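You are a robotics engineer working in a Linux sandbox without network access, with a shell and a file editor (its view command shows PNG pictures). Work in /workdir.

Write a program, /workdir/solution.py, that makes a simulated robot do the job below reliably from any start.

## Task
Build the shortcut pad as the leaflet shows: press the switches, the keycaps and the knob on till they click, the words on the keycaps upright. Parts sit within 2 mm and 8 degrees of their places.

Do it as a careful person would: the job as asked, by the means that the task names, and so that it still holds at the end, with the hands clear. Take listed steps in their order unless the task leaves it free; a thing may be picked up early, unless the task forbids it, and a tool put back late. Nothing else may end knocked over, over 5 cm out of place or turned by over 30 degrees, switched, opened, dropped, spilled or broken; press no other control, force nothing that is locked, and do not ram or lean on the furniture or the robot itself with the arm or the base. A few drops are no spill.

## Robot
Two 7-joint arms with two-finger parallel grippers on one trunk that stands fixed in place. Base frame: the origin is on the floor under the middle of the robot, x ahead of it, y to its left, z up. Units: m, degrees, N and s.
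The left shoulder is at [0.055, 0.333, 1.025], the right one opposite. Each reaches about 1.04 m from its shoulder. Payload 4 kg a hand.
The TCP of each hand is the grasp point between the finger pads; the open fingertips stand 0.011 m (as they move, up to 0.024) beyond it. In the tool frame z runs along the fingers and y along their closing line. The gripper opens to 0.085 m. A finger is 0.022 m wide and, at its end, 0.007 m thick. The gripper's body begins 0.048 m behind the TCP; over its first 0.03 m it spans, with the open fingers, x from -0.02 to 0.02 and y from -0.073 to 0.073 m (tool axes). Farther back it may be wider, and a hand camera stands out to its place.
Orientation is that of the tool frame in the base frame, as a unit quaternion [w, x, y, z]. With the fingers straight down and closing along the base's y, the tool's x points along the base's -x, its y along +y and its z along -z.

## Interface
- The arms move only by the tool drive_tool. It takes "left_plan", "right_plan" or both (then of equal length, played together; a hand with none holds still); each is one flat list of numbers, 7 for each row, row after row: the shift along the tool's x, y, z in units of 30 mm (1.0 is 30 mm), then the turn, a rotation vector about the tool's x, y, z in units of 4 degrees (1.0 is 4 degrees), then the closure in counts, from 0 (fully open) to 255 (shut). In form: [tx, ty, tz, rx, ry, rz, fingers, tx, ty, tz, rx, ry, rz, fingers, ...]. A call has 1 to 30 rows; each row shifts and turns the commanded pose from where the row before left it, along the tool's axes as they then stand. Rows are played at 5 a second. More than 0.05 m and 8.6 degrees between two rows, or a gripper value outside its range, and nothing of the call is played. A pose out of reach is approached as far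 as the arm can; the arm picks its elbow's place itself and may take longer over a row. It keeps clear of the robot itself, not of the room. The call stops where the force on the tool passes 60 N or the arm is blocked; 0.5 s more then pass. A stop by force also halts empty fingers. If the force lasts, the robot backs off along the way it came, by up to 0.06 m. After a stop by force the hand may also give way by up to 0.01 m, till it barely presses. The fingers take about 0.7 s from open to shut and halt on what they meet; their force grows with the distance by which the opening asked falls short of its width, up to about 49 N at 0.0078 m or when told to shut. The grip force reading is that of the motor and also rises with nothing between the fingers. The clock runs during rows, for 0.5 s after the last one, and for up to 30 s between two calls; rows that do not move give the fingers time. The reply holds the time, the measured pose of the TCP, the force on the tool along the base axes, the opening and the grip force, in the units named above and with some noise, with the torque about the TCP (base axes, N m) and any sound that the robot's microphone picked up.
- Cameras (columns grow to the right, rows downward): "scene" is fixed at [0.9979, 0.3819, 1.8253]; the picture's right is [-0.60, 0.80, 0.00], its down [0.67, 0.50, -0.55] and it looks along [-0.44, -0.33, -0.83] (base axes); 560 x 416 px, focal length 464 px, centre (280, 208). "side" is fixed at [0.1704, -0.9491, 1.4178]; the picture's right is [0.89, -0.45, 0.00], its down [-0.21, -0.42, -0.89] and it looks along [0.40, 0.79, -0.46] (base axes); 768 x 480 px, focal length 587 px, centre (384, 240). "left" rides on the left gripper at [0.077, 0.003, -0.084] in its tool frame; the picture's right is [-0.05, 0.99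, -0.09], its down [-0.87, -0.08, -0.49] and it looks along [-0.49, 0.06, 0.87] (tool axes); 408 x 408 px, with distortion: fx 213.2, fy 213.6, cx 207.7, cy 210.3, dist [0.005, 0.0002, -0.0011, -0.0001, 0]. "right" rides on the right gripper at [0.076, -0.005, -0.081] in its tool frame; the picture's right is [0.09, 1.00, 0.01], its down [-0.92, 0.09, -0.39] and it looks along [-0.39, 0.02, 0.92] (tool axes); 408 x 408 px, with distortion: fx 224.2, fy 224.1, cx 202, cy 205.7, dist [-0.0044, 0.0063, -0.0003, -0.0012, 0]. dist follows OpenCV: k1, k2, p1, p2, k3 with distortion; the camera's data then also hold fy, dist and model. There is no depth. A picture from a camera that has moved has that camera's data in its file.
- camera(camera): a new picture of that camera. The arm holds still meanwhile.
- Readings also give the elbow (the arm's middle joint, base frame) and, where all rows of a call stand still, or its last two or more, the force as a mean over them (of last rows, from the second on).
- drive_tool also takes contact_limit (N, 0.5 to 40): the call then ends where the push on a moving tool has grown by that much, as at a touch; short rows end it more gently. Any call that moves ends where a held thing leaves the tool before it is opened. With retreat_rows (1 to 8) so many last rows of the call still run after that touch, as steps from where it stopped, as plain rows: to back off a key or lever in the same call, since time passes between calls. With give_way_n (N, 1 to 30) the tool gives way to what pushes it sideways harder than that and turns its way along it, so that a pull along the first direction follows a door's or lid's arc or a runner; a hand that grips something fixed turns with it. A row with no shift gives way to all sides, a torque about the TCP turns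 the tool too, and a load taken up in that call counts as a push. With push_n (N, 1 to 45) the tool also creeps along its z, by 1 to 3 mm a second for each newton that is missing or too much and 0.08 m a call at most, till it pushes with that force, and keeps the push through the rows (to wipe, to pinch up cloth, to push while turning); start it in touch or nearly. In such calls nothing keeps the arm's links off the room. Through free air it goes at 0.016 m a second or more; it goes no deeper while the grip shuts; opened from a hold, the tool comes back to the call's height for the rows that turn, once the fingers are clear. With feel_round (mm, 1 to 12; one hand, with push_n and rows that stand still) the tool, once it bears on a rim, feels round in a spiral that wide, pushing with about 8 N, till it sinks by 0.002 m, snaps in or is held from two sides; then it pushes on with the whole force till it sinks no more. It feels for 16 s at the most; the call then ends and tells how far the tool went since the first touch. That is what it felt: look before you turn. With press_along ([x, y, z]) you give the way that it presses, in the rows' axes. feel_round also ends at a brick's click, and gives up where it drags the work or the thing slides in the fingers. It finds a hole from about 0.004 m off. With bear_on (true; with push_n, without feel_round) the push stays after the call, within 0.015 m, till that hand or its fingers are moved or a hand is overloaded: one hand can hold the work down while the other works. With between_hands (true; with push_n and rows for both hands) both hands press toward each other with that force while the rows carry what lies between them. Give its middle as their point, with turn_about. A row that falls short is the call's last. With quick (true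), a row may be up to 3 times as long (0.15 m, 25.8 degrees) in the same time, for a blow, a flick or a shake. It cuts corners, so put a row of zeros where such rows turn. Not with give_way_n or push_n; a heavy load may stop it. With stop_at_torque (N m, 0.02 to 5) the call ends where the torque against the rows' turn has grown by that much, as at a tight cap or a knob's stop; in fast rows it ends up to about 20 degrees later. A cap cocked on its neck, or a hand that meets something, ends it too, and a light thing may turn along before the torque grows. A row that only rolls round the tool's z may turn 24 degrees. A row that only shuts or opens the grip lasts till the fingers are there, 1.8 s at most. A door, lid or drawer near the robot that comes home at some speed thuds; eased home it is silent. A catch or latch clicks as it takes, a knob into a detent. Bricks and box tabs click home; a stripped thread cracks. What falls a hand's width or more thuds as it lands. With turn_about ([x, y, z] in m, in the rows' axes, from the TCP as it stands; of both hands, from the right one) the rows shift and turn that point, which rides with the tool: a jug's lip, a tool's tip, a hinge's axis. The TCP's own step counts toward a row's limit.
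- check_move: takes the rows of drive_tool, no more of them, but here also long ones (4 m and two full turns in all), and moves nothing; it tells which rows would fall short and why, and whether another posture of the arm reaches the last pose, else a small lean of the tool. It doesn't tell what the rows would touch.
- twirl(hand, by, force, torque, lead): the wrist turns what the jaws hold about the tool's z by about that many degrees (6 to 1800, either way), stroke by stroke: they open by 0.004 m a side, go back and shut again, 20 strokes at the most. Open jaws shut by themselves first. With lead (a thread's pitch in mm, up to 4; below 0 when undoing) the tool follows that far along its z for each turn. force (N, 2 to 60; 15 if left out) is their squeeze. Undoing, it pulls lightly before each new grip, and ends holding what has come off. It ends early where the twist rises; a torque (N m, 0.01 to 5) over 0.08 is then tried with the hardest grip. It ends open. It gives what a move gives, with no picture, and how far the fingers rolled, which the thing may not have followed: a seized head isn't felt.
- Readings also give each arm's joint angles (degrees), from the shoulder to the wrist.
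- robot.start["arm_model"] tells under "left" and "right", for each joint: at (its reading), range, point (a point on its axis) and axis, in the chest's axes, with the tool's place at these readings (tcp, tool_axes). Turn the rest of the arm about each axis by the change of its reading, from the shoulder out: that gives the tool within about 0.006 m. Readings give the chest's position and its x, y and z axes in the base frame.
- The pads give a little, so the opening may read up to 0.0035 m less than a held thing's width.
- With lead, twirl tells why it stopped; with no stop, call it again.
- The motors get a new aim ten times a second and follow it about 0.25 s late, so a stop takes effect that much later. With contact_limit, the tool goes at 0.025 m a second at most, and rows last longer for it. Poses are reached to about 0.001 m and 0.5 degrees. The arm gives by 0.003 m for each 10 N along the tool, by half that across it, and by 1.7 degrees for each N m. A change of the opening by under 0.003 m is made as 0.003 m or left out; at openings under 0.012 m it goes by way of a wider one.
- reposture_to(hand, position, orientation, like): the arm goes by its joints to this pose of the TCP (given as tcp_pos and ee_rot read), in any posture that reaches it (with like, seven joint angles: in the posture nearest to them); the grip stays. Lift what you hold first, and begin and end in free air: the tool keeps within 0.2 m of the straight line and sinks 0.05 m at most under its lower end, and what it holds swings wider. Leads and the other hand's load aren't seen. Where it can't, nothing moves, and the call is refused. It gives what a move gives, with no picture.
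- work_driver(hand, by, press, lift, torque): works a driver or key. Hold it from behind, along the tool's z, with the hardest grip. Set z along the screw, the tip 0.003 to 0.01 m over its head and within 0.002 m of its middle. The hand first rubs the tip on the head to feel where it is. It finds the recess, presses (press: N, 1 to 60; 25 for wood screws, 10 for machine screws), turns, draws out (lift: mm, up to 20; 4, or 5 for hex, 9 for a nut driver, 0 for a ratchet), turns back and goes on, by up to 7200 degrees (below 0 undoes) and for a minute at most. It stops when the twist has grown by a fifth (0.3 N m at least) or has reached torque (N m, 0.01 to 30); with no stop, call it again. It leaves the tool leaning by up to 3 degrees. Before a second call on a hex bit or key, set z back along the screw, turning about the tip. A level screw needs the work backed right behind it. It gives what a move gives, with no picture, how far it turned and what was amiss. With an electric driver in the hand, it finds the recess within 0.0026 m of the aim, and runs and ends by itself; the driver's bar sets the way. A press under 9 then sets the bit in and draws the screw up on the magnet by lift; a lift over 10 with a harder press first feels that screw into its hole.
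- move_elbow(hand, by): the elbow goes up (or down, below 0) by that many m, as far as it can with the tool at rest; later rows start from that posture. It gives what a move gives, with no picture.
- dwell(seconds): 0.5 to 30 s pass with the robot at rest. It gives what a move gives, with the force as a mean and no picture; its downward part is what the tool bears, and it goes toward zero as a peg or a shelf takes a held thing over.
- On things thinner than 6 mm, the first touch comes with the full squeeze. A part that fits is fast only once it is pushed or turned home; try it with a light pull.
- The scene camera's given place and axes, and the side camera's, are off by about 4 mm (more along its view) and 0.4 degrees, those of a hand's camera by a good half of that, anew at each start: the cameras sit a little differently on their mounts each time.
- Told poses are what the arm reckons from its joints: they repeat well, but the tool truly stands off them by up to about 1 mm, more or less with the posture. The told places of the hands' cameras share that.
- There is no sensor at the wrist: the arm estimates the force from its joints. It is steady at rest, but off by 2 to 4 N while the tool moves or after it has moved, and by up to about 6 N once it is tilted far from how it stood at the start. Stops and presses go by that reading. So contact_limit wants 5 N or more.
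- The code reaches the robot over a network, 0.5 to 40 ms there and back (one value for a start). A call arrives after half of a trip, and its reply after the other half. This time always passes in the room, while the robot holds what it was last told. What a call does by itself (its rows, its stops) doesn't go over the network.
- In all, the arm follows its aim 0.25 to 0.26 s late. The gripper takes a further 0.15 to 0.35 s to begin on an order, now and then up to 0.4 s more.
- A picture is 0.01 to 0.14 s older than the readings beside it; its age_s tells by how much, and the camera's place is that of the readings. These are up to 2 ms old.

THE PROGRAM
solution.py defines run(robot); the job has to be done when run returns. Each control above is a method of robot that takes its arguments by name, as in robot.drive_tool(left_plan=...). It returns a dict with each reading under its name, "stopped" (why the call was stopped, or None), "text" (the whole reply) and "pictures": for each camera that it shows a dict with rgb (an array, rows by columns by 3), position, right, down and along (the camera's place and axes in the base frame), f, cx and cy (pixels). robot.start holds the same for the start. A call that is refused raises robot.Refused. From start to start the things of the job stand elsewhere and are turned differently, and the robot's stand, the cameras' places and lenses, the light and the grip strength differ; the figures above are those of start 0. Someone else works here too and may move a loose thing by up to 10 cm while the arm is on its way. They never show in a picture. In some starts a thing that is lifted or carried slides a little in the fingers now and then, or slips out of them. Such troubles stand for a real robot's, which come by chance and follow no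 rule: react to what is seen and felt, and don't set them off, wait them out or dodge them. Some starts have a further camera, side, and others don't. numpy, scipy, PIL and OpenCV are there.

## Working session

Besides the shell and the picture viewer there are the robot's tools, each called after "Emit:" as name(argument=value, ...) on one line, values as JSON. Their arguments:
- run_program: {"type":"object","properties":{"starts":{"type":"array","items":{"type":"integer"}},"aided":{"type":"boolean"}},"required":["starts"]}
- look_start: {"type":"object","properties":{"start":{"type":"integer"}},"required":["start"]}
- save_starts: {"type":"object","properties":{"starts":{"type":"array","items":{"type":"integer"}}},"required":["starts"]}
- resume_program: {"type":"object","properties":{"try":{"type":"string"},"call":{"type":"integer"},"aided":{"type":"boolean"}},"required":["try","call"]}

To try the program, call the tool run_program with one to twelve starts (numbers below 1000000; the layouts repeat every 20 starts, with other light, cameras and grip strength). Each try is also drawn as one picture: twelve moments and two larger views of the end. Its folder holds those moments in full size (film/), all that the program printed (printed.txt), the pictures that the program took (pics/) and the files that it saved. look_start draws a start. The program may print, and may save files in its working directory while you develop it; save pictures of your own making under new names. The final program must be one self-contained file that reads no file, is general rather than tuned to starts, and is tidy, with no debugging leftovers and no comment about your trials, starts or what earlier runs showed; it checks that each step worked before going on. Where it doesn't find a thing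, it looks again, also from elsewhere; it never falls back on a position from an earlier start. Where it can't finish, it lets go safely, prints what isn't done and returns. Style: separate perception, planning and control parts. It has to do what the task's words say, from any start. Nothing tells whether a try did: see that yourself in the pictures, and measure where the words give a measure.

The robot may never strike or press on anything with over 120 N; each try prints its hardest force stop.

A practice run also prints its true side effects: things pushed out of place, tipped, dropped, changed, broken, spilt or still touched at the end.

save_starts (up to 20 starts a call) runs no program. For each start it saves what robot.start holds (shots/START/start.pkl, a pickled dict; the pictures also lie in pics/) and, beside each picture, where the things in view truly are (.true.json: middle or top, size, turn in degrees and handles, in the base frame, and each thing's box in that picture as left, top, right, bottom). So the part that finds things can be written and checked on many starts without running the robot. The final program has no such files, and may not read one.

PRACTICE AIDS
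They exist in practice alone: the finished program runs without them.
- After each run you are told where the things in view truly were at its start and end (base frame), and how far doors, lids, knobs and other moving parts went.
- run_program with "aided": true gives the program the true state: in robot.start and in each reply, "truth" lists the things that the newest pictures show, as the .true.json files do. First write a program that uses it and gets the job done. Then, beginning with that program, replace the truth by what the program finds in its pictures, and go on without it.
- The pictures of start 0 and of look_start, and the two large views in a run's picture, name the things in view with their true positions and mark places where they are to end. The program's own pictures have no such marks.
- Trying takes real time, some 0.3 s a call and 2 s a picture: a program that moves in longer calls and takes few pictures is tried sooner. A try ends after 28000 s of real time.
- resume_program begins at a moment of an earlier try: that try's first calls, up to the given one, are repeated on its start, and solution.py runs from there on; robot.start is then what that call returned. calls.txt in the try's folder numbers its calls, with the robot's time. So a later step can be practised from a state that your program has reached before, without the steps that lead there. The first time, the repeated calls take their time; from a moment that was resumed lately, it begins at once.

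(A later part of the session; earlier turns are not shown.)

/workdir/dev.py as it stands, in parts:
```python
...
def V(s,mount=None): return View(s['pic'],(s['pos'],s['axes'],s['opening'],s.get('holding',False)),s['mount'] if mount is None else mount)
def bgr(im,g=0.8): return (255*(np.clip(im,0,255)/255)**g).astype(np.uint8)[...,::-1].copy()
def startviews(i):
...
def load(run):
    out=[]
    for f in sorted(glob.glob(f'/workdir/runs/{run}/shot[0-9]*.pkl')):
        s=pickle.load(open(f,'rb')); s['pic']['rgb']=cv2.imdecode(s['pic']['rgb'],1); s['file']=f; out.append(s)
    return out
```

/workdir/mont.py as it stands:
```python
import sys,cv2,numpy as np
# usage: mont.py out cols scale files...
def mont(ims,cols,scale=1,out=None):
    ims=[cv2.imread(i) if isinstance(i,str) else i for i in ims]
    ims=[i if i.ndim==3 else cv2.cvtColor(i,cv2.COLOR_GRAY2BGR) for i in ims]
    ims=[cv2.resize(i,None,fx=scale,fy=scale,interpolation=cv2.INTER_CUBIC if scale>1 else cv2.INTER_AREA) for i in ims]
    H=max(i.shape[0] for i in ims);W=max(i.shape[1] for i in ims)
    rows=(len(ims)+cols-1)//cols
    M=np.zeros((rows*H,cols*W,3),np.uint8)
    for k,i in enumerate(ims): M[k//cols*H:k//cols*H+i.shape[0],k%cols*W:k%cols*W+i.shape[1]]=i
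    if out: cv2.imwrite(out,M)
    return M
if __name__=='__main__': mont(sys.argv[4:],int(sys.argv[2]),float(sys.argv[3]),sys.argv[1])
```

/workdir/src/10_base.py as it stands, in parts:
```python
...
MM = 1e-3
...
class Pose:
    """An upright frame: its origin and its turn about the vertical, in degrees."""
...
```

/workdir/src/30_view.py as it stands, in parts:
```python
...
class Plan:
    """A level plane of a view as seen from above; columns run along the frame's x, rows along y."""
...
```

```bash
cd /workdir && cat t_part.py && ls runs runs/015_start0 && python3 - <<'E'
from dev import *
for s in load('015_start0'): print(s['file'][-11:],s['tag'],s.get('what'),s.get('name'),s['side'],s['pos'].round(3))
v,T=startviews(0)
for t in T: print(t)
E
```

```text
from dev import *
RUNS=['014_start5','014_start12']+['015_start%d'%i for i in (0,1,2,3,4,6,7,9)]
K={k.name:k for k,_ in STEPS}; K['key switch']=K['switch']; K['volume knob']=K['knob']
from collections import defaultdict
R=defaultdict(list); F=[]
for r in RUNS:
    S=load(r)
    for i,s in enumerate(S):
        if s.get('what')!='nadir': continue
        k=K[s['name']]; t=s['part']; v=V(s); z=s['case'][0][2]-CASE_HEIGHT+TRAY_FLOOR+k.shape.face
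        c=spot_parts(v,k,at_height(t['centre'],z),0.09,.5*MM)
        c=[x for x in c if flat(x[1].pos-t['centre'])<.008]
        if not c: print(r,k.name,'none'); continue
        f,ds=fit_face([v],k.shape,c[0][1]); row=[c[0][0],ds,wrap(f.yaw-t['yaw'],90) if k.shape is not KNOB else 0,np.nan,np.nan,np.nan,np.nan]
        f.yaw=t['yaw']+wrap(f.yaw-t['yaw'],90)
        if k.word: m=word_matches(v,k,f); row[4:6]=m[0],m[0]-m[1:].max(); F.append((k.name,r,i,f.pos,f.yaw))
        if i+1<len(S) and S[i+1].get('what')=='over' and abs(s['mount']).sum()>0:
            v2=V(S[i+1]); f2,_=fit_face([v,v2],k.shape,f); row[3]=(f2.pos[2]-z)/MM
            if k.word: m=word_matches(v2,k,f2); row[6]=m[0]-m[1:].max()
        R[k.name].append(row)
pickle.dump(F,open('faces.pkl','wb'))
np.set_printoptions(precision=2,suppress=True,linewidth=200)
print('score dsize dyaw dz ncc margin margin_over')
for n,a in R.items(): print(n[:6],'mean',np.nanmean(a,0),'min',np.nanmin(a,0),'max',np.nanmax(a,0)[1:4])
runs:
003_start17
004_start17
005_start17
006_start17
007_start17
008_start17
009_start18
010_start18
011_start13
012_start18
013_start10
014_start12
014_start5
015_start0
015_start1
015_start2
015_start3
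015_start4
015_start6
015_start7
015_start9

runs/015_start0:
calls.txt
film
film.png
pics
printed.txt
shot000.pkl
shot001.pkl
shot002.pkl
shot003.pkl
shot004.pkl
shot005.pkl
shot006.pkl
shot007.pkl
shot008.pkl
shot009.pkl
shot010.pkl
shot011.pkl
shot012.pkl
shot013.pkl
shot014.pkl
shot015.pkl
shot016.pkl
shot017.pkl
shot018.pkl
shot019.pkl
shot020.pkl
shot021.pkl
shot022.pkl
shot023.pkl
shot024.pkl
shot025.pkl
shot026.pkl
shot027.pkl
shot028.pkl
shot029.pkl
shot030.pkl
shot031.pkl
shot032.pkl
shot033.pkl
shot034.pkl
shot035.pkl
shot036.pkl
solution.py
shot000.pkl discover_case None None left [0.547 0.11  1.055]
shot001.pkl measure_case None None left [0.536 0.108 0.943]
shot002.pkl calibrate None None left [0.615 0.013 0.938]
shot003.pkl calibrate None None left [0.635 0.127 0.939]
shot004.pkl calibrate None None left [0.575 0.226 0.939]
shot005.pkl calibrate None None left [0.531 0.148 0.988]
shot006.pkl calibrate None None left [0.536 0.068 0.936]
shot007.pkl main survey None left [0.548 0.18  1.046]
shot008.pkl main survey None left [0.597 0.26  1.048]
shot009.pkl main survey None left [0.507 0.26  1.049]
shot010.pkl main nadir blue keycap left [0.528 0.389 0.929]
shot011.pkl main over blue keycap left [0.567 0.457 0.906]
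shot012.pkl main nadir green keycap left [0.577 0.315 0.929]
shot013.pkl main over green keycap left [0.631 0.37  0.906]
shot014.pkl main nadir yellow keycap left [0.524 0.331 0.929]
shot015.pkl main over yellow keycap left [0.567 0.396 0.906]
shot016.pkl main nadir white keycap left [0.533 0.3   0.929]
shot017.pkl main over white keycap left [0.582 0.36  0.907]
shot018.pkl main nadir red keycap left [0.573 0.36  0.929]
shot019.pkl main over red keycap left [0.621 0.421 0.906]
shot020.pkl main nadir purple keycap left [0.502 0.356 0.929]
shot021.pkl main over purple keycap left [0.538 0.424 0.906]
shot022.pkl main nadir volume knob left [0.556 0.275 0.929]
shot023.pkl main over volume knob left [0.613 0.328 0.912]
shot024.pkl measure_case None None right [0.533 0.11  0.945]
shot025.pkl calibrate None None right [0.612 0.017 0.94 ]
shot026.pkl calibrate None None right [0.599 0.105 0.94 ]
shot027.pkl calibrate None None right [0.527 0.18  0.94 ]
shot028.pkl calibrate None None right [0.527 0.15  0.989]
shot029.pkl calibrate None None right [0.533 0.07  0.939]
shot030.pkl main survey None right [0.547 0.04  1.049]
shot031.pkl main survey None right [ 0.597 -0.04   1.049]
shot032.pkl main survey None right [ 0.507 -0.04   1.048]
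shot033.pkl main nadir key switch right [ 0.587 -0.041  0.929]
shot034.pkl main over key switch right [ 0.65  -0.086  0.914]
shot035.pkl main nadir key switch right [ 0.551 -0.026  0.929]
shot036.pkl main over key switch right [ 0.613 -0.074  0.913]
{'name': 'shortcut pad case', 'centre': [0.582, 0.119, 0.875], 'size': [0.176, 0.094, 0.032], 'yaw': -79.0, 'tilt': 0, 'foot_top_z': [0.859, 0.891], 'box': [296, 197, 377, 244]}
{'name': 'key switch', 'centre': [0.66, -0.029, 0.872], 'size': [0.017, 0.017, 0.017], 'yaw': -116.0, 'tilt': 0, 'foot_top_z': [0.864, 0.881], 'box': [395, 235, 404, 244]}
{'name': 'key switch', 'centre': [0.65, -0.086, 0.872], 'size': [0.017, 0.017, 0.017], 'yaw': -177.0, 'tilt': 0, 'foot_top_z': [0.864, 0.881], 'box': [403, 248, 414, 258]}
{'name': 'key switch', 'centre': [0.677, -0.125, 0.872], 'size': [0.017, 0.017, 0.017], 'yaw': -42.0, 'tilt': 0, 'foot_top_z': [0.864, 0.881]}
{'name': 'key switch', 'centre': [0.612, -0.074, 0.872], 'size': [0.017, 0.017, 0.017], 'yaw': -35.0, 'tilt': 0, 'foot_top_z': [0.864, 0.881], 'box': [383, 250, 393, 260]}
{'name': 'key switch', 'centre': [0.586, -0.099, 0.872], 'size': [0.017, 0.017, 0.017], 'yaw': -81.0, 'tilt': 0, 'foot_top_z': [0.864, 0.881], 'box': [376, 258, 388, 268]}
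{'name': 'key switch', 'centre': [0.622, -0.155, 0.872], 'size': [0.017, 0.017, 0.017], 'yaw': -106.0, 'tilt': 0, 'foot_top_z': [0.864, 0.881]}
{'name': 'blue keycap', 'centre': [0.566, 0.458, 0.869], 'size': [0.02, 0.02, 0.011], 'yaw': -102.0, 'tilt': 0, 'foot_top_z': [0.863, 0.874], 'box': [276, 167, 285, 173]}
{'name': 'green keycap', 'centre': [0.631, 0.371, 0.869], 'size': [0.02, 0.02, 0.011], 'yaw': 143.0, 'tilt': 0, 'foot_top_z': [0.863, 0.874], 'box': [311, 173, 320, 178]}
{'name': 'yellow keycap', 'centre': [0.567, 0.397, 0.869], 'size': [0.02, 0.02, 0.011], 'yaw': -88.0, 'tilt': 0, 'foot_top_z': [0.863, 0.874], 'box': [283, 174, 293, 182]}
{'name': 'white keycap', 'centre': [0.582, 0.361, 0.869], 'size': [0.02, 0.02, 0.011], 'yaw': -41.0, 'tilt': 0, 'foot_top_z': [0.863, 0.874], 'box': [293, 178, 304, 185]}
{'name': 'red keycap', 'centre': [0.621, 0.423, 0.869], 'size': [0.02, 0.02, 0.011], 'yaw': 100.0, 'tilt': 0, 'foot_top_z': [0.863, 0.874], 'box': [300, 167, 310, 175]}
{'name': 'purple keycap', 'centre': [0.538, 0.426, 0.869], 'size': [0.02, 0.02, 0.011], 'yaw': 147.0, 'tilt': 0, 'foot_top_z': [0.863, 0.874], 'box': [268, 172, 278, 179]}
{'name': 'volume knob', 'centre': [0.613, 0.329, 0.872], 'size': [0.027, 0.027, 0.017], 'yaw': 114.0, 'tilt': 0, 'foot_top_z': [0.863, 0.88], 'box': [309, 178, 321, 188]}
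{'name': 'keycap tray', 'centre': [0.599, 0.391, 0.874], 'size': [0.223, 0.137, 0.03], 'yaw': -64.0, 'tilt': 0, 'foot_top_z': [0.859, 0.889], 'box': [252, 159, 351, 198]}
{'name': 'switch tray', 'centre': [0.638, -0.086, 0.875], 'size': [0.176, 0.135, 0.03], 'yaw': -75.0, 'tilt': 0, 'foot_top_z': [0.859, 0.89], 'box': [349, 228, 427, 286]}
```

View /workdir/start0/pics/000_side.png

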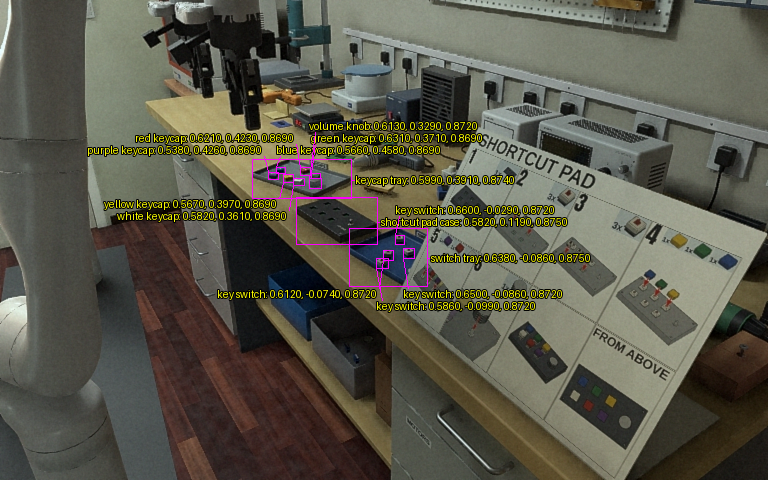

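```bash
cd /workdir && python3 - <<'E'
from dev import *
ims=[]
for r in ['014_start5','015_start0','015_start3']:
    S=[s for s in load(r) if s.get('what')=='survey']
    print(r,[(s['side'],s['pos'].round(2)) for s in S])
    ims+= [bgr(V(s).rgb) for s in S if s['side']=='right'][:3]+[bgr(V(s).rgb) for s in S if s['side']=='left'][1:2]
mont(ims,4,0.9,'pics/a.png')
E
```

```text
014_start5 [('left', array([0.64, 0.22, 1.05])), ('left', array([0.69, 0.3 , 1.05])), ('left', array([0.6 , 0.3 , 1.05])), ('right', array([0.59, 0.04, 1.05])), ('right', array([ 0.64, -0.03,  1.05])), ('right', array([ 0.6 , -0.  ,  1.05]))]
015_start0 [('left', array([0.55, 0.18, 1.05])), ('left', array([0.6 , 0.26, 1.05])), ('left', array([0.51, 0.26, 1.05])), ('right', array([0.55, 0.04, 1.05])), ('right', array([ 0.6 , -0.04,  1.05])), ('right', array([ 0.51, -0.04,  1.05]))]
015_start3 [('right', array([ 0.6 , -0.2 ,  1.05])), ('right', array([ 0.65, -0.28,  1.05])), ('right', array([ 0.56, -0.28,  1.05])), ('left', array([ 0.58, -0.05,  1.05])), ('left', array([0.63, 0.03, 1.05])), ('left', array([0.56, 0.02, 1.05]))]
```

View /workdir/pics/a.png

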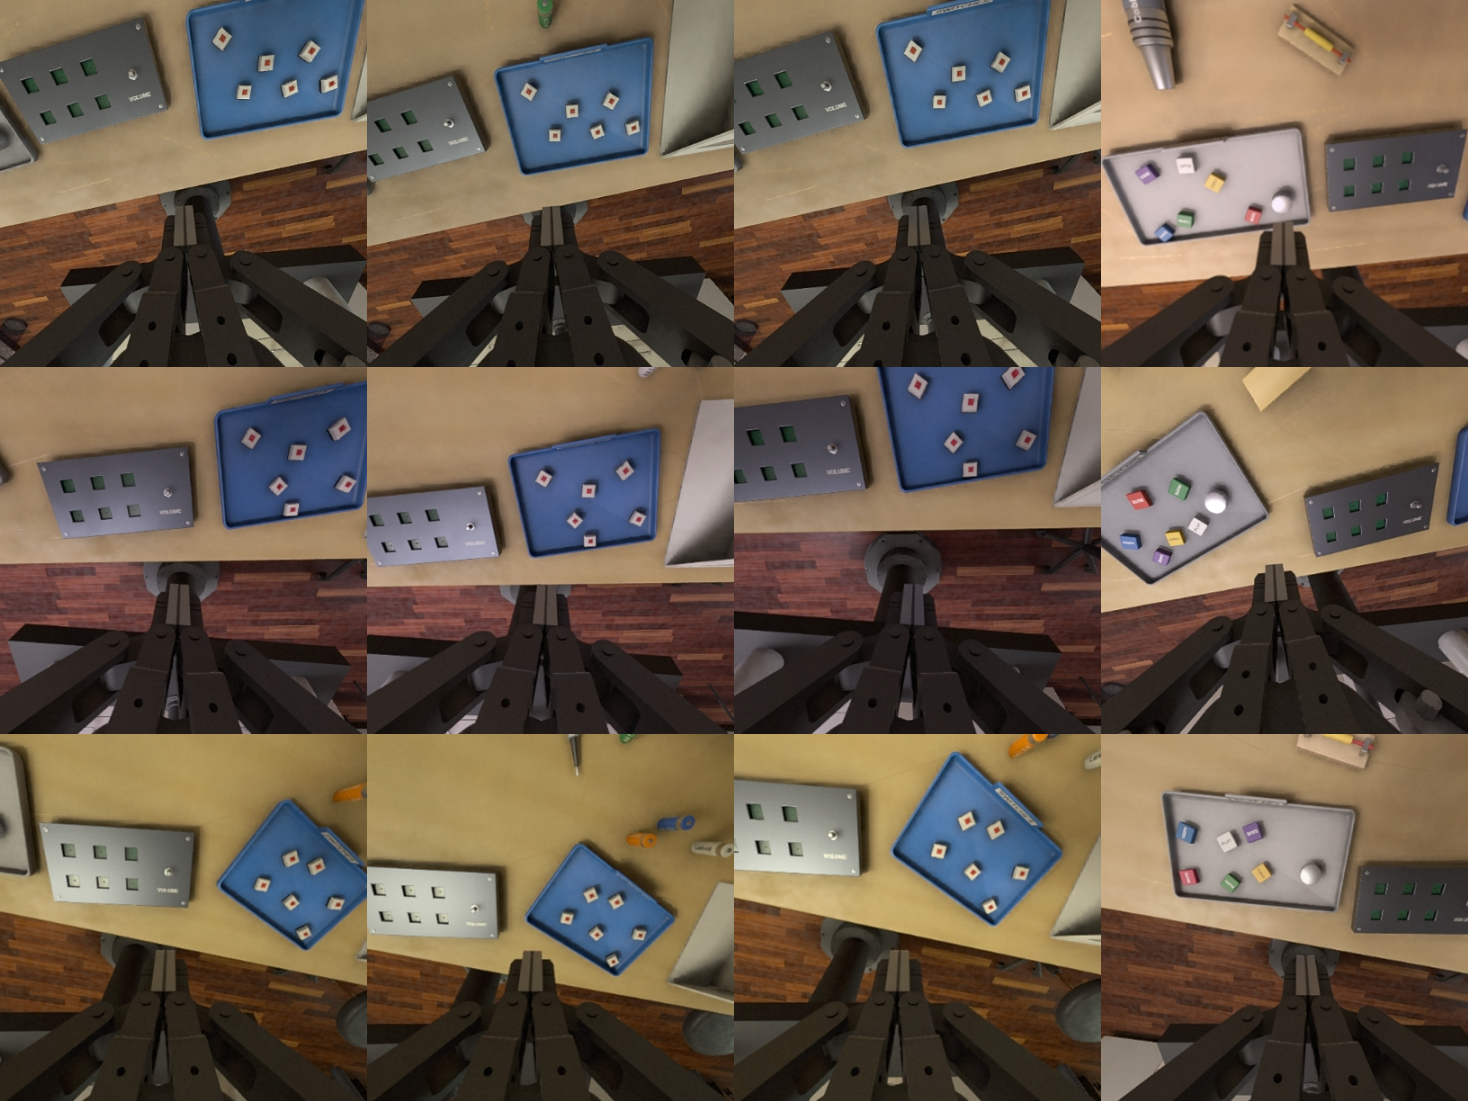

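```bash
cd /workdir && python3 - <<'E'
from dev import *
ims=[]
RUNS=['014_start5','014_start12']+['015_start%d'%i for i in (0,1,2,3,4,6,7,9)]
for r in RUNS:
    S=[s for s in load(r) if s.get('what')=='survey' and s['side']=='right']
    if len(S)<2: print(r,'none'); continue
    s=S[1]; c=s['case'][0]
    p=Plan(V(s),Pose(np.array([s['pos'][0]-0.05,s['pos'][1]-0.05,c[2]-0.02]),-90),(0.6,0.45),1.5*MM)
    ims.append(bgr(p.rgb*p.seen[...,None])[::-1].copy())
    cv2.putText(ims[-1],r,(5,15),0,0.5,(255,255,255))
mont(ims,4,0.9,'pics/a.png')
E
```

```text
(no output)
```

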